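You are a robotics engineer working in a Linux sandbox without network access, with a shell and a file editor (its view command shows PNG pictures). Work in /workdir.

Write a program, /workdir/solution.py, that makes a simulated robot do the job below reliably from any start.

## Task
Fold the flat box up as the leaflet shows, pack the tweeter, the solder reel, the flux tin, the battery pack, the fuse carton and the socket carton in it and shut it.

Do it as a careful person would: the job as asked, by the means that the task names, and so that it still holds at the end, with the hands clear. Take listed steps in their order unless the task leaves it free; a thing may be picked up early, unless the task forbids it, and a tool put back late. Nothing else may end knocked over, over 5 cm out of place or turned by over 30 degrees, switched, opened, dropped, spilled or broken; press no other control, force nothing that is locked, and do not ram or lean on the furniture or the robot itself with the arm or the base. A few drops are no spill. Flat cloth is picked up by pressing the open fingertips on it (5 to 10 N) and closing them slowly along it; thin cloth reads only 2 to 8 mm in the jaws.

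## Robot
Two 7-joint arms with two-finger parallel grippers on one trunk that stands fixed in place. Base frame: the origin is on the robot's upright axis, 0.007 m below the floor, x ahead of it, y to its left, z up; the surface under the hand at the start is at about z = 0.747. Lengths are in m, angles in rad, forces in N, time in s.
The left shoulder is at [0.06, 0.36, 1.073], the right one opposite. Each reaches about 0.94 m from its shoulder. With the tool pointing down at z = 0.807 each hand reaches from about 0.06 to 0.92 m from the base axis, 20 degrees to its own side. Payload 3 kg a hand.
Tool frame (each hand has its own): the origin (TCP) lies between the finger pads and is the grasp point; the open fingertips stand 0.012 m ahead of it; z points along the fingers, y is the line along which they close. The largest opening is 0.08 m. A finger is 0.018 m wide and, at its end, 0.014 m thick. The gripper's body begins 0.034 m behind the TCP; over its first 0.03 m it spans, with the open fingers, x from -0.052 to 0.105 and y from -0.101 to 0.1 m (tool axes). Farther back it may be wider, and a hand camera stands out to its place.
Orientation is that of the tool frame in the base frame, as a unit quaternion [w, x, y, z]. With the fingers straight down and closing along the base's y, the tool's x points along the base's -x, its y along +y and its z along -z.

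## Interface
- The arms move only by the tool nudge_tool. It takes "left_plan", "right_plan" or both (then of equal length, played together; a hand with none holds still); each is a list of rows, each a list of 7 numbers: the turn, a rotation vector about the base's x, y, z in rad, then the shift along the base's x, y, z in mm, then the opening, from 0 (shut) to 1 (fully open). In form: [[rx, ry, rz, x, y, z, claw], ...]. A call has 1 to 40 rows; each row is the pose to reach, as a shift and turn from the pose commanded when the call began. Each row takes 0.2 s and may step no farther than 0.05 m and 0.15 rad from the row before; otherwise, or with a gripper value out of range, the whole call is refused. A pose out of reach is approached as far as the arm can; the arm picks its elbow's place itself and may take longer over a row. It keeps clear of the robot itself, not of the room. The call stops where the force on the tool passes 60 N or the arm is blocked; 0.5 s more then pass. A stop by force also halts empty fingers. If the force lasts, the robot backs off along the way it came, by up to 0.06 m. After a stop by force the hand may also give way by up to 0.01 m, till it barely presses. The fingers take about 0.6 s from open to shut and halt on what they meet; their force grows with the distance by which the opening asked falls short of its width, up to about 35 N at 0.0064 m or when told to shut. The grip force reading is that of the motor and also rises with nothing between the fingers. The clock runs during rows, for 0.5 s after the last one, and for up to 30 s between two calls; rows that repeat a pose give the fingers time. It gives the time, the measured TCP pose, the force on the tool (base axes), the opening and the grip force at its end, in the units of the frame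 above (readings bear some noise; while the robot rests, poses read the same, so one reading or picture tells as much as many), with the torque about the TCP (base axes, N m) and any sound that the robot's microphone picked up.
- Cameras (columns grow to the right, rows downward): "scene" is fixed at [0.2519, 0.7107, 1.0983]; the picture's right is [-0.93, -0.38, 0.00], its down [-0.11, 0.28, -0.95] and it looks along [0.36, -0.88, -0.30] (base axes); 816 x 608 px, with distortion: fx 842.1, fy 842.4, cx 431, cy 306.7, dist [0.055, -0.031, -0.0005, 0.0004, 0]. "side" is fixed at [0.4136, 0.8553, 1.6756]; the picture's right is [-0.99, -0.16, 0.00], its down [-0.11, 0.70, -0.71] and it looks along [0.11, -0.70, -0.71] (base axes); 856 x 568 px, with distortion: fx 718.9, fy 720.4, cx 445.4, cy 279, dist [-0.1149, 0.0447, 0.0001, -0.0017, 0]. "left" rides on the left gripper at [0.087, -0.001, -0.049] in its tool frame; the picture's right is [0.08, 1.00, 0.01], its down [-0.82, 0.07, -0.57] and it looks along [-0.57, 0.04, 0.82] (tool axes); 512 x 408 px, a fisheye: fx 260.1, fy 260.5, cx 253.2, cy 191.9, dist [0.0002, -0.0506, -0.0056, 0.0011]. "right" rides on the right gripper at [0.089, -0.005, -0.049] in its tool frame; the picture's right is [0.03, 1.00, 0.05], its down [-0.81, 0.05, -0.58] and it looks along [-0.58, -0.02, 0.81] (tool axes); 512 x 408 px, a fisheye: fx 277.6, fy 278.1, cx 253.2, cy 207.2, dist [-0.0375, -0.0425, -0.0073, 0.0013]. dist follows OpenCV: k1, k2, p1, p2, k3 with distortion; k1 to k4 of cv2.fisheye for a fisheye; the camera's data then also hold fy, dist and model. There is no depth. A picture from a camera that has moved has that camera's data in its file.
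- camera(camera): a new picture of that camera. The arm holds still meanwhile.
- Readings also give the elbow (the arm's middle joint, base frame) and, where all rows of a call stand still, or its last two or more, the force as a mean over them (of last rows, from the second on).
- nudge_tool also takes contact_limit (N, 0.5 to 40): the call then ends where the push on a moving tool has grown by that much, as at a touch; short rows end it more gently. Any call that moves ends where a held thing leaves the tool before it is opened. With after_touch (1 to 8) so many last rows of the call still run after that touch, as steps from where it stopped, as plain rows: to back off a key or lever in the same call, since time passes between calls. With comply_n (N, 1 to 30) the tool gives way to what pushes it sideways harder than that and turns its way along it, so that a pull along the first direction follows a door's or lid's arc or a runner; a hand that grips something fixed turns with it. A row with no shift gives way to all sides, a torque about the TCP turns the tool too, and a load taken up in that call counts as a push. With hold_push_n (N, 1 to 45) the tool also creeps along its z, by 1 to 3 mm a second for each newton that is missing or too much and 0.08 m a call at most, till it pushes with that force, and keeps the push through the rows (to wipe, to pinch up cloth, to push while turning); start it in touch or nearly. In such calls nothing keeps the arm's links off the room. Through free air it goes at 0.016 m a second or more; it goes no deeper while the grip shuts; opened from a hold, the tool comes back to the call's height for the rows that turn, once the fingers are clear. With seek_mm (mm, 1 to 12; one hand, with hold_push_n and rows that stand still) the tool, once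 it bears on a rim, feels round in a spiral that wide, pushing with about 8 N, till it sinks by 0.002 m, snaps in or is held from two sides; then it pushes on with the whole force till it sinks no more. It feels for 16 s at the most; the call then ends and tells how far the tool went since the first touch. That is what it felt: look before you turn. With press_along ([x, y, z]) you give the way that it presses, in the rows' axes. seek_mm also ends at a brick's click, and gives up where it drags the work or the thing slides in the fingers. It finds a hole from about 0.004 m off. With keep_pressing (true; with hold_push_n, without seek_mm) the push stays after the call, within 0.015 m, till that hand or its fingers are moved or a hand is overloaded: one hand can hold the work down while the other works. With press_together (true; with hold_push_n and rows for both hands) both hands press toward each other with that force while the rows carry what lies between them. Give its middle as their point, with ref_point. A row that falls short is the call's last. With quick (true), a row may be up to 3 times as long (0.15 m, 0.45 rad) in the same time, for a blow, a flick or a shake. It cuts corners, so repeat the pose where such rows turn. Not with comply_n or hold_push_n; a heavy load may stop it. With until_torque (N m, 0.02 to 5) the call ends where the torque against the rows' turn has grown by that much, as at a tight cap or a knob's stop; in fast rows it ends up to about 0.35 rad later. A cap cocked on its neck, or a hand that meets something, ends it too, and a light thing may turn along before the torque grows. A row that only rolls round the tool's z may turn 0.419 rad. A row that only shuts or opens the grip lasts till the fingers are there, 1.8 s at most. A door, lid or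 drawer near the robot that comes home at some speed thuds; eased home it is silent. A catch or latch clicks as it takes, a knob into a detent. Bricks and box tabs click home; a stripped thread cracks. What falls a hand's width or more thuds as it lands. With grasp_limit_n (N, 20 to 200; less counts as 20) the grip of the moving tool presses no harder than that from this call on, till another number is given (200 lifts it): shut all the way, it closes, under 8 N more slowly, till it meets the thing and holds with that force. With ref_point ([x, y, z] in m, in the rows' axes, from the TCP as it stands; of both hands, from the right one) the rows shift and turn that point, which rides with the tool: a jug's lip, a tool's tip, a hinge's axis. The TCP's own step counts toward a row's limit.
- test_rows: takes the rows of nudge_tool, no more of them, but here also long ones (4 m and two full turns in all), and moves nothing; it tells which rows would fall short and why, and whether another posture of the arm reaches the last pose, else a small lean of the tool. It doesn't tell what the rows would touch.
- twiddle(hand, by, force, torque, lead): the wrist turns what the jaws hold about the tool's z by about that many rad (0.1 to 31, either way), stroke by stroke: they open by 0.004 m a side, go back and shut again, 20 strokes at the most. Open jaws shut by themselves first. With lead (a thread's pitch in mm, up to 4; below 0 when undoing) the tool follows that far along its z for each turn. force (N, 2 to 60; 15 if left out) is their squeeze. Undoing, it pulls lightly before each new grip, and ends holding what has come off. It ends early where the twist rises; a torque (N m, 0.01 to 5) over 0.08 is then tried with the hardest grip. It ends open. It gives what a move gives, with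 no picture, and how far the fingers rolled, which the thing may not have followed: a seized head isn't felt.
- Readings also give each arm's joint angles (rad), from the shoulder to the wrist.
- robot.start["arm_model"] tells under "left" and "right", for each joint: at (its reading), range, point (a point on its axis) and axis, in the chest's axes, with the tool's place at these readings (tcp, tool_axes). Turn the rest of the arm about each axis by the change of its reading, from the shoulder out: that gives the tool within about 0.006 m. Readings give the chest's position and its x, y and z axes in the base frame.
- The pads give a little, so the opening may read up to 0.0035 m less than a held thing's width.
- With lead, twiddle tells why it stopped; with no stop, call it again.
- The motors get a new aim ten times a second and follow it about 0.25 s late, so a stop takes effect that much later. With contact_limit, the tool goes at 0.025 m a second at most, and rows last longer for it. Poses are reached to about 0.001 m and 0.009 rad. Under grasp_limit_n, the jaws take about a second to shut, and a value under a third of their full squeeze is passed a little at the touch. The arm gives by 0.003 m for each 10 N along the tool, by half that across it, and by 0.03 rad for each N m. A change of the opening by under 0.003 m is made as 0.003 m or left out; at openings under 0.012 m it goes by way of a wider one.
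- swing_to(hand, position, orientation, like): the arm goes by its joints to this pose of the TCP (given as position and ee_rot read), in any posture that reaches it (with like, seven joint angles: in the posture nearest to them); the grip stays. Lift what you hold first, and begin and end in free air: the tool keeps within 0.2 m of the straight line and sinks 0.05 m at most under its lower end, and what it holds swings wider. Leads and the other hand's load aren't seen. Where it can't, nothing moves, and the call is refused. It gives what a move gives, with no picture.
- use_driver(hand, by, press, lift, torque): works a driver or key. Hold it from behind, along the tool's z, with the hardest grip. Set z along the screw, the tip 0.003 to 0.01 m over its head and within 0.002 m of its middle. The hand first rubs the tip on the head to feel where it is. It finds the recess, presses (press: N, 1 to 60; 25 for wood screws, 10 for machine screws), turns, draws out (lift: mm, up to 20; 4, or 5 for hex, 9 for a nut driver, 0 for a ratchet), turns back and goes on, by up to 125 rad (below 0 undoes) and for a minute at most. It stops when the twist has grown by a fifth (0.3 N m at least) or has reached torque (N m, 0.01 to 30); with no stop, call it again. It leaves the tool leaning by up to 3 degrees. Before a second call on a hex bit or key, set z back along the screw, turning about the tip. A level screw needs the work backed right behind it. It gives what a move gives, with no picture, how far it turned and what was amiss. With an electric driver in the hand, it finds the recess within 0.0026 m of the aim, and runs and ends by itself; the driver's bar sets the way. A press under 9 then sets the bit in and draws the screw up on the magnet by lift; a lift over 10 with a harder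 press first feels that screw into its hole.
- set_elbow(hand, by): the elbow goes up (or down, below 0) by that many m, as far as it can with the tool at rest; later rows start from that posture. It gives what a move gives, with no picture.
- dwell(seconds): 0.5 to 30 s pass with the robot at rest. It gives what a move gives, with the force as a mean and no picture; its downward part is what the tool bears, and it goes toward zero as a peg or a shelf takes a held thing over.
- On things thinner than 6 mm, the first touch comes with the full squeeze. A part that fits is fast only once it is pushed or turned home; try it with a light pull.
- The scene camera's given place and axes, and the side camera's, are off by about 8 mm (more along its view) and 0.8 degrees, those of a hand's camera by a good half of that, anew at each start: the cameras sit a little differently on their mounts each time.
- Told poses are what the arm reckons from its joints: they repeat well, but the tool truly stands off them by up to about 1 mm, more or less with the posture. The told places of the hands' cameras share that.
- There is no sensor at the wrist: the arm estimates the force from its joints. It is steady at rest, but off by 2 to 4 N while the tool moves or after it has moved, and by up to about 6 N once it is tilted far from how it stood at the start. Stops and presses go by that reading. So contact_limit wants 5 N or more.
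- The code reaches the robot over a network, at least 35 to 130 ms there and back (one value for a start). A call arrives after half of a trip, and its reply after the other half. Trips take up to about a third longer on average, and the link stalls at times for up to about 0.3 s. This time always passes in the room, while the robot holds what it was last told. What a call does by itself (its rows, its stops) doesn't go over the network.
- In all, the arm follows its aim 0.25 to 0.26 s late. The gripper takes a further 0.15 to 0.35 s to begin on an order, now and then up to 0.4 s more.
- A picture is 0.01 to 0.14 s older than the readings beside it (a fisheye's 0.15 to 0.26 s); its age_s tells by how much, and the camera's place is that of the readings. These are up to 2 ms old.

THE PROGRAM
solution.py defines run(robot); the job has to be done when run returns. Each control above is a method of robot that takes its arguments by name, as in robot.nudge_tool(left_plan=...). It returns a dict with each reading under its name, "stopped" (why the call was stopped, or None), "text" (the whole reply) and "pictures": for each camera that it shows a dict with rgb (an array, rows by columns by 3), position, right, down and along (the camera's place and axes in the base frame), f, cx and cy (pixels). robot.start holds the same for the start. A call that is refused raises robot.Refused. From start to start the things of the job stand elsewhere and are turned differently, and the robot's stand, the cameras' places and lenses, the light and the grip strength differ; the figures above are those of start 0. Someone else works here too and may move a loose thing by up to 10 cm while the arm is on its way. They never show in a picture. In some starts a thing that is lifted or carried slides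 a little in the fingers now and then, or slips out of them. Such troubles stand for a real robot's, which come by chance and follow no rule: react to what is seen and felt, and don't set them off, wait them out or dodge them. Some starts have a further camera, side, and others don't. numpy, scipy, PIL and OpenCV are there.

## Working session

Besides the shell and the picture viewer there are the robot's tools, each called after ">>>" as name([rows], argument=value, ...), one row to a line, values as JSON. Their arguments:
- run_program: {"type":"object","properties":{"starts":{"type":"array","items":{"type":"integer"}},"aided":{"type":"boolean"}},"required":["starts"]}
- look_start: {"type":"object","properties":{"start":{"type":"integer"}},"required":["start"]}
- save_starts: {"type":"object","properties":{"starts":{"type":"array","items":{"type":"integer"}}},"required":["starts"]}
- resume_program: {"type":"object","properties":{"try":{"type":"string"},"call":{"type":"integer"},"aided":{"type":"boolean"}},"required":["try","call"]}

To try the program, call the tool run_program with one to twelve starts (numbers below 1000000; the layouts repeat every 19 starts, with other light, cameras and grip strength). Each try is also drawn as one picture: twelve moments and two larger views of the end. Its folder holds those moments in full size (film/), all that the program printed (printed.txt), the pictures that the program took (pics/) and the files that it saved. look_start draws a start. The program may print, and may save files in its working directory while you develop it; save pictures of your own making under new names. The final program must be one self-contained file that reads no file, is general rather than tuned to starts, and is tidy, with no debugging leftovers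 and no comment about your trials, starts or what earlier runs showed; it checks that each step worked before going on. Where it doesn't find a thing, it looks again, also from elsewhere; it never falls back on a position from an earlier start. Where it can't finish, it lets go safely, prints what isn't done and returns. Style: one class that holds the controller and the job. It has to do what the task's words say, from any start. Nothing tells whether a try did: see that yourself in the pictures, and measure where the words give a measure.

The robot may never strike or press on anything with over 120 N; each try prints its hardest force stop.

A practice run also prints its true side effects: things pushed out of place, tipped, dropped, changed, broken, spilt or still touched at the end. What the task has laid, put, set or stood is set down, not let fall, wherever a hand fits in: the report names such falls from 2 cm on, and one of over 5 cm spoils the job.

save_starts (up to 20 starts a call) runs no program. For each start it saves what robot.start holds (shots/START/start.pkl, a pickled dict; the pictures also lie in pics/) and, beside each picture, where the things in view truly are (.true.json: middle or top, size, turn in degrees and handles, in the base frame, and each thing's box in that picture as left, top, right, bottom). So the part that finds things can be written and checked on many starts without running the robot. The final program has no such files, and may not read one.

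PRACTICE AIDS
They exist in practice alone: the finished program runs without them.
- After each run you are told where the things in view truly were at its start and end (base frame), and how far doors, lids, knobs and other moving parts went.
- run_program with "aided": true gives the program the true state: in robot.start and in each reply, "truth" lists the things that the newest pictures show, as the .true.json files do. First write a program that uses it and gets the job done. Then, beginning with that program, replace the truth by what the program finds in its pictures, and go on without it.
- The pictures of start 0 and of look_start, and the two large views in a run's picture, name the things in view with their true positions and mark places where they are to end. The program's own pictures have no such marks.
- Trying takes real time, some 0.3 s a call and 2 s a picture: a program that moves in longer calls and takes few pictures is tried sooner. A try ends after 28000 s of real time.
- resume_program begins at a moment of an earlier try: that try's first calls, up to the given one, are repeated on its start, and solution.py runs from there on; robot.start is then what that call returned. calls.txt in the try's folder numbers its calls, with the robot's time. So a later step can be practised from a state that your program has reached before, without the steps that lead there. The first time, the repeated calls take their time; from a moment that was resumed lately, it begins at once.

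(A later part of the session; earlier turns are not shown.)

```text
truly, at the start (base frame, m): flat box middle [0.477, -0.091, 0.751], turned 160.0 degrees; tweeter middle [0.518, -0.49, 0.761], turned -19.0 degrees; flat box inside top [0.476, -0.092, 0.753], turned 160.0 degrees; solder reel middle [0.521, 0.14, 0.759], turned 51.0 degrees; flux tin middle [0.355, -0.452, 0.758], turned -35.0 degrees; battery pack middle [0.656, 0.144, 0.758], turned -45.0 degrees; fuse carton middle [0.471, 0.292, 0.759], turned -41.0 degrees; socket carton middle [0.631, -0.309, 0.76], turned 160.0 degrees; flat box left lid wing middle [0.508, -0.322, 0.751], turned to 0.0 degrees (shut 90.0, open 0.0); flat box left back ear middle [0.552, -0.229, 0.751], turned to 0.0 degrees (shut 90.0, open 0.0); flat box lid middle [0.406, -0.281, 0.751], turned to -0.0 degrees (shut 90.0, open 0.0); flat box back wall middle [0.441, -0.188, 0.751], turned to -0.0 degrees (shut 90.0, open 0.0); flat box left side middle [0.588, -0.132, 0.751], turned to 0.0 degrees (shut 90.0, open 0.0); flat box lid flap middle [0.374, -0.37, 0.751], turned to 0.0 degrees (shut 90.0, open 0.0); flat box inner wall middle [0.53, 0.055, 0.751], turned to 0.0 degrees (shut 90.0, open 0.0); flat box wall top middle [0.522, 0.032, 0.751], turned to -0.0 degrees (shut 90.0, open 0.0)
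truly, at the end (base frame, m): flat box middle [0.497, 0.052, 0.751], turned 176.0 degrees; flat box inside top [0.497, 0.05, 0.753], turned 176.0 degrees; solder reel middle [0.542, 0.009, 0.762], turned 24.0 degrees; battery pack middle [0.496, 0.073, 0.761], turned -5.0 degrees; fuse carton middle [0.438, 0.078, 0.762], turned -4.0 degrees; socket carton middle [0.556, 0.071, 0.763], turned 176.0 degrees; flat box lid middle [0.496, 0.045, 0.794], turned to 94.2 degrees (shut 90.0, open 0.0); flat box wall top middle [0.502, 0.13, 0.796], turned to 87.3 degrees (shut 90.0, open 0.0); flat box lid flap middle [0.502, 0.122, 0.774], turned to 85.5 degrees (shut 90.0, open 0.0); flat box inner wall middle [0.502, 0.126, 0.774], turned to 91.8 degrees (shut 90.0, open 0.0); flat box front wall middle [0.502, 0.133, 0.774], turned to 89.3 degrees (shut 90.0, open 0.0); flat box left front ear middle [0.57, 0.125, 0.774], turned to 89.6 degrees (shut 90.0, open 0.0); flat box left lid wing middle [0.589, 0.041, 0.777], turned to 87.5 degrees (shut 90.0, open 0.0); flat box right front ear middle [0.434, 0.135, 0.774], turned to 89.6 degrees (shut 90.0, open 0.0); flat box right lid wing middle [0.404, 0.054, 0.777], turned to 87.5 degrees (shut 90.0, open 0.0); flat box left side middle [0.593, 0.045, 0.774], turned to 89.4 degrees (shut 90.0, open 0.0)
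truly, parts that move: flat box left lid wing turns from 90 (shut) to 0 (open) degrees: 0 at the start, 0 to 107.1 on the way, 87.5 at the end; flat box left back ear turns from 90 (shut) to 0 (open) degrees: 0 at the start, -12.2 to 157.4 on the way, 89.6 at the end; flat box lid turns from 90 (shut) to 0 (open) degrees: -0 at the start, -0 to 94.2 on the way, 94.2 at the end; flat box back wall turns from 90 (shut) to 0 (open) degrees: -0 at the start, -0.1 to 90.5 on the way, 87.4 at the end; flat box left side turns from 90 (shut) to 0 (open) degrees: 0 at the start, 0 to 142.7 on the way, 89.4 at the end; flat box lid flap turns from 90 (shut) to 0 (open) degrees: 0 at the start, 0 to 119.2 on the way, 85.5 at the end; flat box inner wall turns from 90 (shut) to 0 (open) degrees: 0 at the start, 0 to 110.2 on the way, 91.8 at the end; flat box wall top turns from 90 (shut) to 0 (open) degrees: -0 at the start, -0 to 98.4 on the way, 87.3 at the end
[ 286.4 -583.6  749.7  176. ] [429.3  30.  749.7 176. ]
Setback in moving the solder reel aside: the solder reel was missed

start 46: the program ran to its end; ended at 3592 s after 1915 calls; force stops 0; side effects: none; picture: runs/145_start46/film.png
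truly, at the start (base frame, m): flat box middle [0.703, -0.104, 0.742], turned 169.0 degrees; tweeter middle [0.631, 0.235, 0.752], turned 167.0 degrees; flat box inside top [0.703, -0.105, 0.744], turned 169.0 degrees; solder reel middle [0.512, -0.144, 0.75], turned -46.0 degrees; flux tin middle [0.809, 0.163, 0.75], turned -119.0 degrees; battery pack middle [0.541, 0.021, 0.749], turned 165.0 degrees; fuse carton middle [0.91, -0.404, 0.751], turned -100.0 degrees; socket carton middle [0.65, -0.462, 0.751], turned -39.0 degrees; flat box right front ear middle [0.606, 0.023, 0.742], turned to -0.0 degrees (shut 90.0, open 0.0); flat box right side middle [0.586, -0.082, 0.742], turned to 0.0 degrees (shut 90.0, open 0.0); flat box inner wall middle [0.732, 0.049, 0.742], turned to 0.0 degrees (shut 90.0, open 0.0); flat box wall top middle [0.727, 0.024, 0.742], turned to -0.0 degrees (shut 90.0, open 0.0); flat box front wall middle [0.722, -0.001, 0.742], turned to -0.0 degrees (shut 90.0, open 0.0); flat box right lid wing middle [0.558, -0.287, 0.742], turned to 0.0 degrees (shut 90.0, open 0.0); flat box right back ear middle [0.567, -0.184, 0.742], turned to 0.0 degrees (shut 90.0, open 0.0); flat box lid middle [0.666, -0.304, 0.742], turned to 0.0 degrees (shut 90.0, open 0.0)
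truly, at the end (base frame, m): flat box middle [0.569, 0.041, 0.742], turned 176.0 degrees; tweeter middle [0.566, -0.003, 0.755], turned 176.0 degrees; flat box inside top [0.569, 0.039, 0.744], turned 176.0 degrees; solder reel middle [0.614, -0.002, 0.753], turned -115.0 degrees; flux tin middle [0.515, 0.003, 0.753], turned -88.0 degrees; battery pack middle [0.569, 0.063, 0.752], turned 176.0 degrees; fuse carton middle [0.512, 0.067, 0.754], turned -4.0 degrees; socket carton middle [0.625, 0.058, 0.754], turned -5.0 degrees; flat box lid middle [0.569, 0.033, 0.787], turned to 93.1 degrees (shut 90.0, open 0.0); flat box wall top middle [0.575, 0.119, 0.788], turned to 85.5 degrees (shut 90.0, open 0.0); flat box lid flap middle [0.575, 0.111, 0.768], turned to 86.4 degrees (shut 90.0, open 0.0); flat box inner wall middle [0.575, 0.115, 0.766], turned to 93.5 degrees (shut 90.0, open 0.0); flat box front wall middle [0.575, 0.122, 0.765], turned to 89.4 degrees (shut 90.0, open 0.0); flat box left lid wing middle [0.662, 0.029, 0.77], turned to 87.5 degrees (shut 90.0, open 0.0); flat box right lid wing middle [0.477, 0.043, 0.77], turned to 87.5 degrees (shut 90.0, open 0.0); flat box left front ear middle [0.643, 0.114, 0.765], turned to 89.6 degrees (shut 90.0, open 0.0)
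truly, parts that move: flat box right front ear turns from 90 (shut) to 0 (open) degrees: -0 at the start, -9.9 to 141.6 on the way, 89.6 at the end; flat box right side turns from 90 (shut) to 0 (open) degrees: 0 at the start, 0 to 141.3 on the way, 89.2 at the end; flat box inner wall turns from 90 (shut) to 0 (open) degrees: 0 at the start, 0 to 109.7 on the way, 93.5 at the end; flat box wall top turns from 90 (shut) to 0 (open) degrees: -0 at the start, -0.1 to 98.4 on the way, 85.5 at the end; flat box front wall turns from 90 (shut) to 0 (open) degrees: -0 at the start, -0 to 93.7 on the way, 89.4 at the end; flat box right lid wing turns from 90 (shut) to 0 (open) degrees: 0 at the start, 0 to 116.4 on the way, 87.5 at the end; flat box right back ear turns from 90 (shut) to 0 (open) degrees: 0 at the start, -10.1 to 159.6 on the way, 89.4 at the end; flat box lid turns from 90 (shut) to 0 (open) degrees: 0 at the start, 0 to 93.1 on the way, 93.1 at the end
[ 426.7 -641.5  741.3  176. ] [560.9  20.  741.3 176. ]

start 51: the program ran to its end; ended at 3031 s after 1535 calls; force stops 2, the hardest at 66 N; side effects: none; picture: runs/145_start51/film.png
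truly, at the start (base frame, m): flat box middle [0.555, 0.038, 0.732], turned -12.0 degrees; tweeter middle [0.694, -0.28, 0.742], turned 163.0 degrees; flat box inside top [0.555, 0.04, 0.733], turned -12.0 degrees; solder reel middle [0.801, 0.329, 0.741], turned -79.0 degrees; flux tin middle [0.443, 0.279, 0.74], turned 2.0 degrees; battery pack middle [0.509, 0.425, 0.739], turned 175.0 degrees; fuse carton middle [0.558, -0.331, 0.74], turned 123.0 degrees; socket carton middle [0.635, -0.415, 0.741], turned 57.0 degrees; flat box lid flap middle [0.617, 0.33, 0.732], turned to 0.0 degrees (shut 90.0, open 0.0); flat box lid middle [0.597, 0.237, 0.732], turned to 0.0 degrees (shut 90.0, open 0.0); flat box left lid wing middle [0.491, 0.263, 0.732], turned to 0.0 degrees (shut 90.0, open 0.0); flat box right lid wing middle [0.705, 0.218, 0.732], turned to 0.0 degrees (shut 90.0, open 0.0); flat box back wall middle [0.577, 0.14, 0.732], turned to -0.0 degrees (shut 90.0, open 0.0); flat box inner wall middle [0.523, -0.114, 0.732], turned to 0.0 degrees (shut 90.0, open 0.0); flat box left back ear middle [0.46, 0.165, 0.732], turned to 0.0 degrees (shut 90.0, open 0.0); flat box right back ear middle [0.693, 0.115, 0.732], turned to 0.0 degrees (shut 90.0, open 0.0)
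truly, at the end (base frame, m): flat box middle [0.5, -0.153, 0.732], turned 87.0 degrees; tweeter middle [0.453, -0.16, 0.745], turned -126.0 degrees; flat box inside top [0.498, -0.153, 0.733], turned 87.0 degrees; solder reel middle [0.462, -0.108, 0.744], turned 61.0 degrees; flux tin middle [0.453, -0.213, 0.743], turned 65.0 degrees; battery pack middle [0.523, -0.166, 0.742], turned -92.0 degrees; fuse carton middle [0.522, -0.223, 0.743], turned -93.0 degrees; socket carton middle [0.527, -0.105, 0.744], turned 85.0 degrees; flat box right lid wing middle [0.504, -0.061, 0.762], turned to 88.2 degrees (shut 90.0, open 0.0); flat box right side middle [0.505, -0.057, 0.755], turned to 91.7 degrees (shut 90.0, open 0.0); flat box lid middle [0.495, -0.153, 0.779], turned to 87.9 degrees (shut 90.0, open 0.0); flat box right front ear middle [0.582, -0.09, 0.754], turned to 89.6 degrees (shut 90.0, open 0.0); flat box wall top middle [0.578, -0.157, 0.777], turned to 94.1 degrees (shut 90.0, open 0.0); flat box right back ear middle [0.426, -0.079, 0.754], turned to 90.0 degrees (shut 90.0, open 0.0); flat box lid flap middle [0.59, -0.158, 0.778], turned to 10.5 degrees (shut 90.0, open 0.0); flat box inner wall middle [0.575, -0.157, 0.754], turned to 84.9 degrees (shut 90.0, open 0.0)
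truly, parts that move: flat box lid flap turns from 90 (shut) to 0 (open) degrees: 0 at the start, -2.5 to 121.7 on the way, 10.5 at the end; flat box lid turns from 90 (shut) to 0 (open) degrees: 0 at the start, 0 to 92.1 on the way, 87.9 at the end; flat box left lid wing turns from 90 (shut) to 0 (open) degrees: 0 at the start, 0 to 116.8 on the way, 88.2 at the end; flat box right lid wing turns from 90 (shut) to 0 (open) degrees: 0 at the start, 0 to 110 on the way, 88.2 at the end; flat box back wall turns from 90 (shut) to 0 (open) degrees: -0 at the start, -0 to 88 on the way, 88 at the end; flat box inner wall turns from 90 (shut) to 0 (open) degrees: 0 at the start, 0 to 110.1 on the way, 84.9 at the end; flat box left back ear turns from 90 (shut) to 0 (open) degrees: 0 at the start, -19.6 to 159 on the way, 90 at the end; flat box right back ear turns from 90 (shut) to 0 (open) degrees: 0 at the start, -16.3 to 157.2 on the way, 90 at the end
[ 468.3 -536.6  731.   186. ] [509.3 -90.  731.  366. ]
Setback in shutting the lid: stopped in row 4 (left hand): the force on the tool passed its limit at 66 N (the readings are from after the stop); the commanded pose is now the measured one
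Setback in shutting the lid: stopped in row 3 (left hand): the force on the tool passed its limit at 63 N (the readings are from after the stop); the commanded pose is now the measured one
shutting the lid

start 85: the program ran to its end; ended at 2525 s after 1398 calls; force stops 0; side effects: none; picture: runs/145_start85/film.png
truly, at the start (base frame, m): flat box middle [0.527, 0.016, 0.74], turned -160.0 degrees; tweeter middle [0.582, 0.394, 0.749], turned 91.0 degrees; flat box inside top [0.528, 0.015, 0.741], turned -160.0 degrees; solder reel middle [0.446, 0.218, 0.747], turned -84.0 degrees; flux tin middle [0.429, -0.255, 0.748], turned -14.0 degrees; battery pack middle [0.397, 0.442, 0.746], turned -158.0 degrees; fuse carton middle [0.635, -0.397, 0.747], turned -1.0 degrees; socket carton middle [0.514, -0.426, 0.747], turned 159.0 degrees; flat box right lid wing middle [0.494, -0.215, 0.74], turned to 0.0 degrees (shut 90.0, open 0.0); flat box lid middle [0.596, -0.175, 0.74], turned to 0.0 degrees (shut 90.0, open 0.0); flat box lid flap middle [0.628, -0.264, 0.74], turned to 0.0 degrees (shut 90.0, open 0.0); flat box inner wall middle [0.474, 0.163, 0.74], turned to 0.0 degrees (shut 90.0, open 0.0); flat box wall top middle [0.483, 0.139, 0.74], turned to -0.0 degrees (shut 90.0, open 0.0); flat box front wall middle [0.492, 0.114, 0.74], turned to -0.0 degrees (shut 90.0, open 0.0); flat box back wall middle [0.562, -0.082, 0.74], turned to -0.0 degrees (shut 90.0, open 0.0); flat box right back ear middle [0.45, -0.122, 0.74], turned to 0.0 degrees (shut 90.0, open 0.0)
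truly, at the end (base frame, m): flat box middle [0.529, 0.05, 0.74], turned -178.0 degrees; tweeter middle [0.531, 0.006, 0.752], turned 92.0 degrees; flat box inside top [0.529, 0.048, 0.741], turned -178.0 degrees; solder reel middle [0.579, 0.012, 0.75], turned -105.0 degrees; flux tin middle [0.48, 0.008, 0.751], turned 7.0 degrees; battery pack middle [0.527, 0.07, 0.749], turned -179.0 degrees; fuse carton middle [0.471, 0.069, 0.75], turned 2.0 degrees; socket carton middle [0.586, 0.072, 0.75], turned 2.0 degrees; flat box lid middle [0.529, 0.043, 0.783], turned to 93.7 degrees (shut 90.0, open 0.0); flat box wall top middle [0.527, 0.128, 0.785], turned to 85.4 degrees (shut 90.0, open 0.0); flat box lid flap middle [0.527, 0.12, 0.764], turned to 85.9 degrees (shut 90.0, open 0.0); flat box inner wall middle [0.527, 0.124, 0.763], turned to 93.7 degrees (shut 90.0, open 0.0); flat box front wall middle [0.527, 0.132, 0.762], turned to 89.4 degrees (shut 90.0, open 0.0); flat box left lid wing middle [0.622, 0.048, 0.766], turned to 87.5 degrees (shut 90.0, open 0.0); flat box right lid wing middle [0.436, 0.043, 0.766], turned to 87.5 degrees (shut 90.0, open 0.0); flat box left front ear middle [0.595, 0.13, 0.762], turned to 89.6 degrees (shut 90.0, open 0.0)
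truly, parts that move: flat box right lid wing turns from 90 (shut) to 0 (open) degrees: 0 at the start, 0 to 114.6 on the way, 87.5 at the end; flat box lid turns from 90 (shut) to 0 (open) degrees: 0 at the start, 0 to 93.7 on the way, 93.7 at the end; flat box lid flap turns from 90 (shut) to 0 (open) degrees: 0 at the start, 0 to 121.8 on the way, 85.9 at the end; flat box inner wall turns from 90 (shut) to 0 (open) degrees: 0 at the start, 0 to 106.3 on the way, 93.7 at the end; flat box wall top turns from 90 (shut) to 0 (open) degrees: -0 at the start, -0 to 98.4 on the way, 85.4 at the end; flat box front wall turns from 90 (shut) to 0 (open) degrees: -0 at the start, -0 to 93.5 on the way, 89.4 at the end; flat box back wall turns from 90 (shut) to 0 (open) degrees: -0 at the start, -0.1 to 90.5 on the way, 87.3 at the end; flat box right back ear turns from 90 (shut) to 0 (open) degrees: 0 at the start, -10.6 to 159 on the way, 90.1 at the end
[ 381.8 -535.9  738.2  182. ] [462.   30.  738.2 182. ]
Setback in moving the solder reel aside: the solder reel was missed

start 86: the program ran to its end; ended at 1998 s after 1074 calls; force stops 0; side effects: none; picture: runs/145_start86/film.png
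truly, at the start (base frame, m): flat box middle [0.612, -0.056, 0.748], turned 171.0 degrees; tweeter middle [0.634, 0.293, 0.757], turned 157.0 degrees; flat box inside top [0.612, -0.058, 0.749], turned 171.0 degrees; solder reel middle [0.556, 0.183, 0.757], turned -155.0 degrees; flux tin middle [0.719, 0.245, 0.755], turned 31.0 degrees; battery pack middle [0.444, -0.16, 0.755], turned 101.0 degrees; fuse carton middle [0.495, -0.457, 0.755], turned 29.0 degrees; socket carton middle [0.757, -0.432, 0.756], turned -124.0 degrees; flat box inner wall middle [0.636, 0.098, 0.748], turned to 0.0 degrees (shut 90.0, open 0.0); flat box wall top middle [0.632, 0.073, 0.748], turned to -0.0 degrees (shut 90.0, open 0.0); flat box front wall middle [0.628, 0.047, 0.748], turned to -0.0 degrees (shut 90.0, open 0.0); flat box left front ear middle [0.746, 0.031, 0.748], turned to -0.0 degrees (shut 90.0, open 0.0); flat box right front ear middle [0.511, 0.068, 0.748], turned to -0.0 degrees (shut 90.0, open 0.0); flat box lid middle [0.581, -0.257, 0.748], turned to 0.0 degrees (shut 90.0, open 0.0); flat box lid flap middle [0.566, -0.35, 0.748], turned to 0.0 degrees (shut 90.0, open 0.0); flat box left lid wing middle [0.688, -0.276, 0.748], turned to 0.0 degrees (shut 90.0, open 0.0)
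truly, at the end (base frame, m): flat box middle [0.564, 0.051, 0.748], turned 176.0 degrees; tweeter middle [0.562, 0.011, 0.76], turned 162.0 degrees; flat box inside top [0.564, 0.049, 0.749], turned 176.0 degrees; solder reel middle [0.61, 0.011, 0.76], turned -170.0 degrees; flux tin middle [0.513, 0.016, 0.758], turned 72.0 degrees; battery pack middle [0.563, 0.075, 0.758], turned -5.0 degrees; fuse carton middle [0.508, 0.08, 0.758], turned -5.0 degrees; socket carton middle [0.622, 0.07, 0.759], turned 175.0 degrees; flat box lid middle [0.564, 0.044, 0.793], turned to 92.1 degrees (shut 90.0, open 0.0); flat box wall top middle [0.57, 0.129, 0.793], turned to 81.1 degrees (shut 90.0, open 0.0); flat box lid flap middle [0.57, 0.121, 0.775], turned to 87.5 degrees (shut 90.0, open 0.0); flat box inner wall middle [0.57, 0.126, 0.772], turned to 97.9 degrees (shut 90.0, open 0.0); flat box front wall middle [0.571, 0.133, 0.771], turned to 89.4 degrees (shut 90.0, open 0.0); flat box left lid wing middle [0.657, 0.04, 0.776], turned to 87.4 degrees (shut 90.0, open 0.0); flat box right lid wing middle [0.472, 0.054, 0.776], turned to 87.4 degrees (shut 90.0, open 0.0); flat box left front ear middle [0.638, 0.124, 0.771], turned to 89.6 degrees (shut 90.0, open 0.0)
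truly, parts that move: flat box inner wall turns from 90 (shut) to 0 (open) degrees: 0 at the start, 0 to 109.4 on the way, 97.9 at the end; flat box wall top turns from 90 (shut) to 0 (open) degrees: -0 at the start, -0.1 to 98.5 on the way, 81.1 at the end; flat box front wall turns from 90 (shut) to 0 (open) degrees: -0 at the start, -0 to 93.7 on the way, 89.4 at the end; flat box left front ear turns from 90 (shut) to 0 (open) degrees: -0 at the start, -22.6 to 137.1 on the way, 89.6 at the end; flat box right front ear turns from 90 (shut) to 0 (open) degrees: -0 at the start, -11.6 to 139.1 on the way, 89.6 at the end; flat box lid turns from 90 (shut) to 0 (open) degrees: 0 at the start, -0.2 to 92.1 on the way, 92.1 at the end; flat box lid flap turns from 90 (shut) to 0 (open) degrees: 0 at the start, 0 to 120.9 on the way, 87.5 at the end; flat box left lid wing turns from 90 (shut) to 0 (open) degrees: 0 at the start, 0 to 108.5 on the way, 87.4 at the end
[ 376.5 -614.   746.9  176. ] [521.5  30.  746.9 176. ]
Setback in packing the battery pack: the battery pack was missed

start 87: the program ran to its end; ended at 2218 s after 1182 calls; force stops 0; side effects: none; picture: runs/145_start87/film.png
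truly, at the start (base frame, m): flat box middle [0.539, -0.021, 0.734], turned 167.0 degrees; tweeter middle [0.659, 0.204, 0.742], turned 11.0 degrees; flat box inside top [0.538, -0.023, 0.735], turned 167.0 degrees; solder reel middle [0.591, 0.192, 0.742], turned 102.0 degrees; flux tin middle [0.565, 0.262, 0.741], turned -35.0 degrees; battery pack middle [0.666, -0.239, 0.74], turned -119.0 degrees; fuse carton middle [0.346, -0.325, 0.741], turned -58.0 degrees; socket carton middle [0.595, -0.462, 0.742], turned -161.0 degrees; flat box inner wall middle [0.573, 0.13, 0.734], turned to 0.0 degrees (shut 90.0, open 0.0); flat box wall top middle [0.568, 0.106, 0.734], turned to -0.0 degrees (shut 90.0, open 0.0); flat box front wall middle [0.562, 0.08, 0.734], turned to -0.0 degrees (shut 90.0, open 0.0); flat box left front ear middle [0.679, 0.057, 0.734], turned to -0.0 degrees (shut 90.0, open 0.0); flat box lid middle [0.494, -0.219, 0.734], turned to 0.0 degrees (shut 90.0, open 0.0); flat box left lid wing middle [0.6, -0.246, 0.734], turned to 0.0 degrees (shut 90.0, open 0.0); flat box back wall middle [0.516, -0.123, 0.734], turned to -0.0 degrees (shut 90.0, open 0.0); flat box lid flap middle [0.473, -0.312, 0.734], turned to 0.0 degrees (shut 90.0, open 0.0)
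truly, at the end (base frame, m): flat box middle [0.511, 0.05, 0.734], turned 177.0 degrees; tweeter middle [0.509, 0.009, 0.745], turned 18.0 degrees; flat box inside top [0.511, 0.049, 0.735], turned 177.0 degrees; solder reel middle [0.558, 0.009, 0.745], turned 80.0 degrees; battery pack middle [0.51, 0.073, 0.743], turned 176.0 degrees; fuse carton middle [0.455, 0.076, 0.744], turned 177.0 degrees; socket carton middle [0.568, 0.071, 0.745], turned 177.0 degrees; flat box lid middle [0.511, 0.044, 0.779], turned to 91.7 degrees (shut 90.0, open 0.0); flat box wall top middle [0.515, 0.129, 0.779], turned to 83.5 degrees (shut 90.0, open 0.0); flat box lid flap middle [0.515, 0.121, 0.76], turned to 88.1 degrees (shut 90.0, open 0.0); flat box inner wall middle [0.515, 0.125, 0.757], turned to 95.5 degrees (shut 90.0, open 0.0); flat box front wall middle [0.515, 0.132, 0.756], turned to 89.4 degrees (shut 90.0, open 0.0); flat box left lid wing middle [0.603, 0.042, 0.761], turned to 87.4 degrees (shut 90.0, open 0.0); flat box right lid wing middle [0.418, 0.052, 0.761], turned to 87.4 degrees (shut 90.0, open 0.0); flat box left front ear middle [0.583, 0.125, 0.757], turned to 89.6 degrees (shut 90.0, open 0.0); flat box left side middle [0.608, 0.045, 0.756], turned to 89.1 degrees (shut 90.0, open 0.0)
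truly, parts that move: flat box inner wall turns from 90 (shut) to 0 (open) degrees: 0 at the start, 0 to 109.2 on the way, 95.5 at the end; flat box wall top turns from 90 (shut) to 0 (open) degrees: -0 at the start, -0 to 98.6 on the way, 83.5 at the end; flat box front wall turns from 90 (shut) to 0 (open) degrees: -0 at the start, -0.1 to 93.7 on the way, 89.4 at the end; flat box left front ear turns from 90 (shut) to 0 (open) degrees: -0 at the start, -16.7 to 139 on the way, 89.6 at the end; flat box lid turns from 90 (shut) to 0 (open) degrees: 0 at the start, 0 to 91.7 on the way, 91.7 at the end; flat box left lid wing turns from 90 (shut) to 0 (open) degrees: 0 at the start, 0 to 107.1 on the way, 87.4 at the end; flat box back wall turns from 90 (shut) to 0 (open) degrees: -0 at the start, -0 to 90.6 on the way, 88.3 at the end; flat box lid flap turns from 90 (shut) to 0 (open) degrees: 0 at the start, 0 to 120.3 on the way, 88.1 at the end
[ 274.7 -617.9  732.3  177. ] [420.6  30.  732.3 177. ]
Carrying the battery pack: stopped in row 6 (right hand): the force on the tool changed by as much as was asked; the commanded pose now lies on the row's line, as far along as the tool got

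start 88: the program ran to its end; ended at 3773 s after 1979 calls; force stops 0; side effects: none; picture: runs/145_start88/film.png
truly, at the start (base frame, m): flat box middle [0.527, -0.051, 0.741], turned 174.0 degrees; tweeter middle [0.691, -0.343, 0.75], turned 4.0 degrees; flat box inside top [0.526, -0.052, 0.742], turned 174.0 degrees; solder reel middle [0.399, -0.419, 0.749], turned -60.0 degrees; flux tin middle [0.443, 0.271, 0.749], turned -109.0 degrees; battery pack middle [0.52, -0.442, 0.748], turned -2.0 degrees; fuse carton middle [0.712, 0.135, 0.748], turned 166.0 degrees; socket carton middle [0.501, 0.164, 0.749], turned -160.0 degrees; flat box lid flap middle [0.495, -0.347, 0.741], turned to 0.0 degrees (shut 90.0, open 0.0); flat box lid middle [0.505, -0.253, 0.741], turned to 0.0 degrees (shut 90.0, open 0.0); flat box left lid wing middle [0.613, -0.267, 0.741], turned to 0.0 degrees (shut 90.0, open 0.0); flat box inner wall middle [0.543, 0.104, 0.741], turned to 0.0 degrees (shut 90.0, open 0.0); flat box wall top middle [0.54, 0.079, 0.741], turned to -0.0 degrees (shut 90.0, open 0.0); flat box front wall middle [0.538, 0.053, 0.741], turned to -0.0 degrees (shut 90.0, open 0.0); flat box right front ear middle [0.42, 0.068, 0.741], turned to -0.0 degrees (shut 90.0, open 0.0); flat box right lid wing middle [0.396, -0.244, 0.741], turned to 0.0 degrees (shut 90.0, open 0.0)
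truly, at the end (base frame, m): flat box middle [0.528, 0.051, 0.741], turned 179.0 degrees; tweeter middle [0.527, 0.009, 0.753], turned -6.0 degrees; flat box inside top [0.528, 0.049, 0.742], turned 179.0 degrees; solder reel middle [0.576, 0.012, 0.752], turned -86.0 degrees; flux tin middle [0.478, 0.011, 0.752], turned -63.0 degrees; battery pack middle [0.525, 0.074, 0.751], turned -1.0 degrees; fuse carton middle [0.471, 0.076, 0.751], turned 179.0 degrees; socket carton middle [0.586, 0.073, 0.752], turned 179.0 degrees; flat box lid middle [0.528, 0.046, 0.785], turned to 91.0 degrees (shut 90.0, open 0.0); flat box wall top middle [0.529, 0.13, 0.786], turned to 87.1 degrees (shut 90.0, open 0.0); flat box lid flap middle [0.529, 0.122, 0.767], turned to 89.0 degrees (shut 90.0, open 0.0); flat box inner wall middle [0.529, 0.126, 0.764], turned to 92.0 degrees (shut 90.0, open 0.0); flat box front wall middle [0.529, 0.133, 0.763], turned to 89.3 degrees (shut 90.0, open 0.0); flat box left lid wing middle [0.621, 0.048, 0.768], turned to 87.4 degrees (shut 90.0, open 0.0); flat box right lid wing middle [0.435, 0.049, 0.768], turned to 87.4 degrees (shut 90.0, open 0.0); flat box left front ear middle [0.597, 0.129, 0.764], turned to 89.6 degrees (shut 90.0, open 0.0)
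truly, parts that move: flat box lid flap turns from 90 (shut) to 0 (open) degrees: 0 at the start, 0 to 120.6 on the way, 89 at the end; flat box lid turns from 90 (shut) to 0 (open) degrees: 0 at the start, -0.1 to 91 on the way, 91 at the end; flat box left lid wing turns from 90 (shut) to 0 (open) degrees: 0 at the start, 0 to 105.9 on the way, 87.4 at the end; flat box inner wall turns from 90 (shut) to 0 (open) degrees: 0 at the start, 0 to 109 on the way, 92 at the end; flat box wall top turns from 90 (shut) to 0 (open) degrees: -0 at the start, -0 to 98.9 on the way, 87.1 at the end; flat box front wall turns from 90 (shut) to 0 (open) degrees: -0 at the start, -0 to 93.5 on the way, 89.3 at the end; flat box right front ear turns from 90 (shut) to 0 (open) degrees: -0 at the start, -17.6 to 138.3 on the way, 89.6 at the end; flat box right lid wing turns from 90 (shut) to 0 (open) degrees: 0 at the start, 0 to 112.1 on the way, 87.4 at the end
[ 327.  -676.   739.5  180. ] [439.   30.  739.5 180. ]
Carrying the battery pack: stopped in row 2 (right hand): the held thing left the tool; the commanded pose is now the measured one

start 89: the program ran to its end; ended at 2447 s after 1330 calls; force stops 0; side effects: none; picture: runs/145_start89/film.png
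truly, at the start (base frame, m): flat box middle [0.555, 0.038, 0.732], turned -12.0 degrees; tweeter middle [0.694, -0.28, 0.742], turned 163.0 degrees; flat box inside top [0.555, 0.04, 0.733], turned -12.0 degrees; solder reel middle [0.801, 0.329, 0.741], turned -79.0 degrees; flux tin middle [0.443, 0.279, 0.74], turned 2.0 degrees; battery pack middle [0.509, 0.425, 0.739], turned 175.0 degrees; fuse carton middle [0.558, -0.331, 0.74], turned 123.0 degrees; socket carton middle [0.635, -0.415, 0.741], turned 57.0 degrees; flat box left lid wing middle [0.491, 0.263, 0.732], turned to 0.0 degrees (shut 90.0, open 0.0); flat box left back ear middle [0.46, 0.165, 0.732], turned to 0.0 degrees (shut 90.0, open 0.0); flat box lid middle [0.597, 0.237, 0.732], turned to 0.0 degrees (shut 90.0, open 0.0); flat box inner wall middle [0.523, -0.114, 0.732], turned to 0.0 degrees (shut 90.0, open 0.0); flat box wall top middle [0.528, -0.089, 0.732], turned to -0.0 degrees (shut 90.0, open 0.0); flat box back wall middle [0.577, 0.14, 0.732], turned to -0.0 degrees (shut 90.0, open 0.0); flat box right front ear middle [0.649, -0.091, 0.732], turned to -0.0 degrees (shut 90.0, open 0.0); flat box front wall middle [0.533, -0.064, 0.732], turned to -0.0 degrees (shut 90.0, open 0.0)
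truly, at the end (base frame, m): flat box middle [0.565, -0.109, 0.732], turned 7.0 degrees; tweeter middle [0.559, -0.068, 0.745], turned 154.0 degrees; flat box inside top [0.565, -0.108, 0.733], turned 7.0 degrees; solder reel middle [0.609, -0.067, 0.744], turned -16.0 degrees; flux tin middle [0.509, -0.075, 0.743], turned -17.0 degrees; battery pack middle [0.565, -0.133, 0.742], turned -173.0 degrees; fuse carton middle [0.508, -0.142, 0.743], turned -173.0 degrees; socket carton middle [0.625, -0.128, 0.744], turned -173.0 degrees; flat box lid middle [0.565, -0.104, 0.777], turned to 90.0 degrees (shut 90.0, open 0.0); flat box wall top middle [0.574, -0.187, 0.777], turned to 86.9 degrees (shut 90.0, open 0.0); flat box lid flap middle [0.573, -0.18, 0.759], turned to 90.0 degrees (shut 90.0, open 0.0); flat box inner wall middle [0.574, -0.183, 0.755], turned to 92.1 degrees (shut 90.0, open 0.0); flat box front wall middle [0.575, -0.191, 0.755], turned to 89.3 degrees (shut 90.0, open 0.0); flat box left lid wing middle [0.473, -0.118, 0.76], turned to 87.4 degrees (shut 90.0, open 0.0); flat box right lid wing middle [0.657, -0.097, 0.76], turned to 87.4 degrees (shut 90.0, open 0.0); flat box left front ear middle [0.506, -0.195, 0.755], turned to 89.6 degrees (shut 90.0, open 0.0)
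truly, parts that move: flat box left lid wing turns from 90 (shut) to 0 (open) degrees: 0 at the start, 0 to 111.4 on the way, 87.4 at the end; flat box left back ear turns from 90 (shut) to 0 (open) degrees: 0 at the start, -11.5 to 158.1 on the way, 91.2 at the end; flat box lid turns from 90 (shut) to 0 (open) degrees: 0 at the start, -0.1 to 90 on the way, 90 at the end; flat box inner wall turns from 90 (shut) to 0 (open) degrees: 0 at the start, 0 to 109.2 on the way, 92.1 at the end; flat box wall top turns from 90 (shut) to 0 (open) degrees: -0 at the start, -0.1 to 98.5 on the way, 86.9 at the end; flat box back wall turns from 90 (shut) to 0 (open) degrees: -0 at the start, -0 to 90.6 on the way, 89.7 at the end; flat box right front ear turns from 90 (shut) to 0 (open) degrees: -0 at the start, -22.7 to 139.1 on the way, 89.6 at the end; flat box front wall turns from 90 (shut) to 0 (open) degrees: -0 at the start, -0 to 94 on the way, 89.3 at the end
[ 468.3 -536.6  731.   186. ] [509.3 -90.  731.  366. ]

start 90: the program ran to its end; ended at 2303 s after 1231 calls; force stops 0; side effects: none; picture: runs/145_start90/film.png
truly, at the start (base frame, m): flat box middle [0.672, -0.007, 0.744], turned -180.0 degrees; tweeter middle [0.489, 0.066, 0.753], turned 110.0 degrees; flat box inside top [0.672, -0.008, 0.745], turned -180.0 degrees; solder reel middle [0.523, -0.246, 0.751], turned -41.0 degrees; flux tin middle [0.526, -0.443, 0.751], turned 130.0 degrees; battery pack middle [0.677, 0.278, 0.75], turned 32.0 degrees; fuse carton middle [0.585, 0.302, 0.751], turned -143.0 degrees; socket carton middle [0.793, -0.33, 0.752], turned -46.0 degrees; flat box right lid wing middle [0.564, -0.213, 0.744], turned to 0.0 degrees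 (shut 90.0, open 0.0); flat box right front ear middle [0.553, 0.099, 0.744], turned to -0.0 degrees (shut 90.0, open 0.0); flat box right back ear middle [0.554, -0.111, 0.744], turned to 0.0 degrees (shut 90.0, open 0.0); flat box lid middle [0.673, -0.21, 0.744], turned to 0.0 degrees (shut 90.0, open 0.0); flat box right side middle [0.553, -0.007, 0.744], turned to 0.0 degrees (shut 90.0, open 0.0); flat box inner wall middle [0.672, 0.149, 0.744], turned to 0.0 degrees (shut 90.0, open 0.0); flat box wall top middle [0.672, 0.123, 0.744], turned to -0.0 degrees (shut 90.0, open 0.0); flat box front wall middle [0.672, 0.098, 0.744], turned to -0.0 degrees (shut 90.0, open 0.0)
truly, at the end (base frame, m): flat box middle [0.561, 0.048, 0.744], turned -178.0 degrees; tweeter middle [0.562, 0.006, 0.756], turned 145.0 degrees; flat box inside top [0.561, 0.047, 0.745], turned -178.0 degrees; solder reel middle [0.611, 0.01, 0.754], turned -123.0 degrees; flux tin middle [0.512, 0.007, 0.754], turned 177.0 degrees; battery pack middle [0.558, 0.072, 0.753], turned 2.0 degrees; fuse carton middle [0.502, 0.071, 0.754], turned -178.0 degrees; socket carton middle [0.615, 0.075, 0.755], turned 2.0 degrees; flat box lid middle [0.561, 0.043, 0.797], turned to 84.3 degrees (shut 90.0, open 0.0); flat box lid flap middle [0.557, 0.131, 0.791], turned to 52.4 degrees (shut 90.0, open 0.0); flat box wall top middle [0.557, 0.127, 0.789], turned to 86.8 degrees (shut 90.0, open 0.0); flat box left lid wing middle [0.653, 0.051, 0.78], turned to 87.3 degrees (shut 90.0, open 0.0); flat box inner wall middle [0.558, 0.123, 0.767], turned to 92.3 degrees (shut 90.0, open 0.0); flat box right lid wing middle [0.468, 0.044, 0.78], turned to 87.3 degrees (shut 90.0, open 0.0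); flat box front wall middle [0.557, 0.13, 0.766], turned to 89.4 degrees (shut 90.0, open 0.0); flat box left front ear middle [0.626, 0.129, 0.767], turned to 89.6 degrees (shut 90.0, open 0.0)
truly, parts that move: flat box right lid wing turns from 90 (shut) to 0 (open) degrees: 0 at the start, 0 to 112.4 on the way, 87.3 at the end; flat box right front ear turns from 90 (shut) to 0 (open) degrees: -0 at the start, -20.6 to 139.9 on the way, 89.6 at the end; flat box right back ear turns from 90 (shut) to 0 (open) degrees: 0 at the start, -21 to 158 on the way, 90.1 at the end; flat box lid turns from 90 (shut) to 0 (open) degrees: 0 at the start, 0 to 86 on the way, 84.3 at the end; flat box right side turns from 90 (shut) to 0 (open) degrees: 0 at the start, 0 to 145.4 on the way, 89.1 at the end; flat box inner wall turns from 90 (shut) to 0 (open) degrees: 0 at the start, 0 to 108.9 on the way, 92.3 at the end; flat box wall top turns from 90 (shut) to 0 (open) degrees: -0 at the start, -0.1 to 98.7 on the way, 86.8 at the end; flat box front wall turns from 90 (shut) to 0 (open) degrees: -0 at the start, -0 to 94.2 on the way, 89.4 at the end
[ 466.6 -597.7  742.6  183. ] [521.7  30.  742.6 183. ]
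Carrying the solder reel: stopped in row 2 (right hand): the held thing left the tool; the commanded pose is now the measured one
```

```bash
cd /workdir/dev; for r in ../runs/145_*; do echo $(basename $r) $(grep -v '^  !' $r/rep.txt | tail -1 | cut -c1-150) tf=$(grep -c 'tuck_flap.*-22[45] 1' $r/log.txt); done
```

```text
145_start25 1402 2561s #17 0.00 b[1. 1. 1.] y-0 w-=88/87 li=94/91 ba=87/85 fl=86/73 w+=88/86 be+=90/90 tf=1
145_start46 1915 3592s #17 0.00 b[1. 1. 1.] y-0 in=94/89 w+=88/87 be+=89/90 li=93/96 fl=86/90 ba=86/83 w-=88/87 be-=89/90 tf=1
145_start51 1535 3031s #17 0.00 b[ 12. -16. 1.] y89 fl=10/87 li=88/85 w+=88/80 w-=88/92 ba=90/87 in=85/89 to=94/89 tf=7
145_start56 1211 2292s #17 0.00 b[1. 1. 2.] y-0 w-=88/87 fl=84/90 li=95/100 ba=87/82 w+=88/87 be+=89/92 tf=1
145_start62 1736 3082s #17 0.00 b[-5. 10. 1.] y1 li=68/49 fl=34/62 w-=86/90 ba=83/96 w+=87/85 be+=89/92 tf=7
145_start84 1293 2516s #17 0.00 b[-0. 1. 1.] y0 w+=88/86 fl=85/75 be+=89/92 li=94/92 ba=87/84 w-=88/88 tf=1
145_start85 1398 2525s #17 0.00 b[ 1. -0. 2.] y-0 w+=88/87 li=94/97 fl=86/90 ba=87/84 w-=88/87 tf=1
145_start86 1074 1998s #17 0.00 b[1. 1. 1.] y0 li=92/90 fl=88/75 w-=87/88 w+=87/87 ba=87/86 tf=1
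145_start87 1182 2218s #17 0.00 b[0. 2. 2.] y0 li=92/90 w-=87/87 ba=88/86 fl=88/75 w+=87/86 tf=1
145_start88 1979 3772s #17 0.00 b[1. 2. 2.] y-1 fl=89/90 li=91/95 w-=87/87 w+=87/87 ba=89/85 tf=1
145_start89 1330 2447s #17 0.00 b[1. 1. 1.] y1 w+=87/87 li=90/88 ba=90/88 fl=90/76 w-=87/89 tf=1
145_start90 1231 2303s #17 0.00 b[ 0. -2. 1.] y-0 w+=87/89 li=84/83 fl=52/98 ba=90/90 w-=87/89 tf=1
```

```bash
cd /workdir/dev; cat > T <<'EOF'
#!/bin/bash
# T run n [skip]: log from the first tuck_flap on
a=$(grep -m1 tuck_flap ../runs/$1/log.txt | cut -d' ' -f1); ./F $1 $((a+${3:-0})) $((a+$2)) | sed 's/set_back/sb/; s/tuck_wings/tw/; s/tuck_flap/tf/; s/grip_front_wall/gfw/; s/ g7.//g' | cut -c1-140
EOF
chmod +x T; for s in 90 51 62; do echo == $s; ./T 145_start$s 13 -6; done
```

```text
== 90
1209 tw:962 l[140 -87 66] f[12 -6 -4] r[-52 -42 97] f[-6 7 7] b[-2 -26 1] y-2 w+=92 li=67 ba=83
1210 part_hands:285 l[181 -85 67] f[0 1 1] r[-65 -47 91] f[3 -1 -1] b[-1 -26 1] y-2 w+=87 li=66 ba=88 w-=87
1211 tw:966 r[-65 -29 72] f[5 1 2] b[-1 -8 1] y-2 li=77 ba=90
1212 tw:967 b[-1 -8 1] y-2
1213 tw:968 r[-65 44 78] f[4 -1 0] b[-1 -8 1] y-2
1214 tw:969 l[140 -130 90] f[2 1 1] b[-1 -8 1] y-2
1215 tf:973 r[-65 42 72] f[3 -2 1] b[-1 -8 1] y-2
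1216 tf:974 l[0 -149 132] f[1 2 2] b[-1 -8 1] y-2
1218 tf:976 l[0 -92 34] f[1 1 2] b[-1 -1 1] y-1
1219 tf:977 r[0 47 55] f[6 0 0] b[-1 -1 1] y-1
1220 tf:978 l[-1 -79 65] f[9 -15 21] b[-1 0 1] y-1 be+=89 li=81 fl=75 ba=86
1221 tf:979 l[-1 -79 64] f[9 -13 24] r[-1 50 48] f[7 8 10] b[-1 0 1] y-1 fl=73
1222 tf:980 l[0 -225 110] f[1 1 1] b[-1 0 1] y-1 ba=90
1223 tf:981 r[-1 47 35] f[5 2 17] b[-1 -1 1] y-1 li=86
1224 tf:982 r[-1 47 34] f[5 2 16] b[-1 -1 1] y-1
1225 tf:984 r[0 64 41] f[4 -2 0] b[-1 -1 1] y-1
1226 rise:279 l[-1 -224 110] f[1 1 2] r[0 64 110] f[3 -2 0] b[-1 -1 1] y-1
== 51
1382 tw:962 l[-53 -43 98] f[-10 9 8] r[138 -88 68] f[11 -11 -1] b[-3 -27 1] y2 li=65 w+=92 ba=84
1383 part_hands:285 l[-63 -47 93] f[2 -1 1] r[181 -84 67] f[-2 -4 0] b[-12 -26 1] y3 ba=88
1384 tw:966 l[-69 -27 83] f[-6 5 19] b[-25 4 19] y7 t11 li=80 ba=91
1385 tw:967 l[-68 -28 82] f[-6 3 17] b[-24 3 19] y7 t11
1386 tw:968 l[-65 44 82] f[0 -2 6] b[-18 70 18] y9 t10 fl=58 li=85 w-=102 ba=87
1387 tw:969 r[140 -130 90] f[0 0 -2] b[-18 70 18] y9 t10
1388 tf:973 l[-66 43 78] f[-2 3 9] b[-18 69 16] y8 t9 fl=55
1392 tf:974 l[-66 42 76] f[-1 1 8] r[0 -148 133] f[0 -3 2] b[-17 69 15] y8 t9
1393 tf:976 r[0 -91 34] f[-1 -5 3] b[-17 68 15] y8 t9
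1394 tf:977 l[-5 59 63] f[2 28 17] r[-2 -101 36] f[1 -20 2] b[23 3 1] y90 li=84 w+=90 w-=91 s+=92 s-=92
1395 tf:978 l[-3 54 63] f[3 19 18] r[-6 -88 64] f[-4 -28 13] b[22 -3 1] y92 li=87
1396 tf:979 l[-3 54 62] f[10 20 40] r[-6 -88 62] f[-5 -26 14] b[22 -3 1] y92
1397 tf:980 l[-4 50 62] f[6 11 38] r[0 -158 81] f[0 -1 2] b[23 -7 1] y90 fl=44
1398 tf:980 l[-4 50 62] f[5 11 38] r[1 -224 110] f[1 -2 1] b[23 -7 1] y90
1399 tf:981 l[-6 51 62] f[1 2 9] b[22 -6 1] y90 fl=43 w-=87 s-=89
1400 rise:279 l[-5 50 108] f[0 0 0] r[0 -225 111] f[-1 -3 0] b[22 -6 1] y90
== 62
1575 tw:962 l[139 -86 67] f[12 -4 -4] r[-53 -43 97] f[-10 3 4] b[-1 -18 3] y3 t1 li=62 w+=93
1576 part_hands:285 l[180 -85 68] f[1 0 1] r[-65 -47 92] f[2 -2 -1] b[-8 -21 1] y1 li=64 w-=87
1577 tw:966 r[-65 -29 72] f[2 -1 1] b[-9 0 1] li=78
1578 tw:967 b[-9 0 1]
1579 tw:968 r[-65 45 78] f[0 -1 -1] b[-8 54 1] y-3 ba=85
1580 tw:969 l[140 -130 91] f[2 2 1] b[-9 53 1] y-3
1581 tf:973 r[-65 42 73] f[1 0 0] b[-9 54 1] y-3 ba=88
1582 tf:974 l[1 -147 132] f[1 1 1] b[-9 53 1] y-3
1585 tf:976 l[0 -92 34] f[3 1 0] b[-11 52 1] y-3
1586 tf:977 r[-3 82 63] f[2 -2 16] b[-11 48 1] y-6 ba=90 be+=90
1587 tf:977 r[-3 48 66] f[0 4 19] b[-11 13 1] y-5
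1588 tf:978 l[0 -75 59] f[4 -6 4] r[-4 50 66] f[0 5 18] b[-12 15 1] y-5 fl=73
1589 tf:979 l[0 -75 58] f[1 -4 3] r[-4 50 64] f[7 6 44] b[-12 15 1] y-5 fl=72
1590 tf:980 l[0 -224 110] f[1 -1 -1] r[-5 49 64] f[3 4 44] b[-13 14 1] y-5 li=82 w+=87 be+=92
1591 tf:981 r[-7 51 65] f[2 -1 2] b[-14 11 1] y-5 li=75 fl=54 ba=85 be+=89
1592 rise:279 l[0 -224 110] f[2 0 2] r[-6 49 108] f[-1 -1 -2] b[-14 10 1] y-5 li=62 ba=79 be-=89
```

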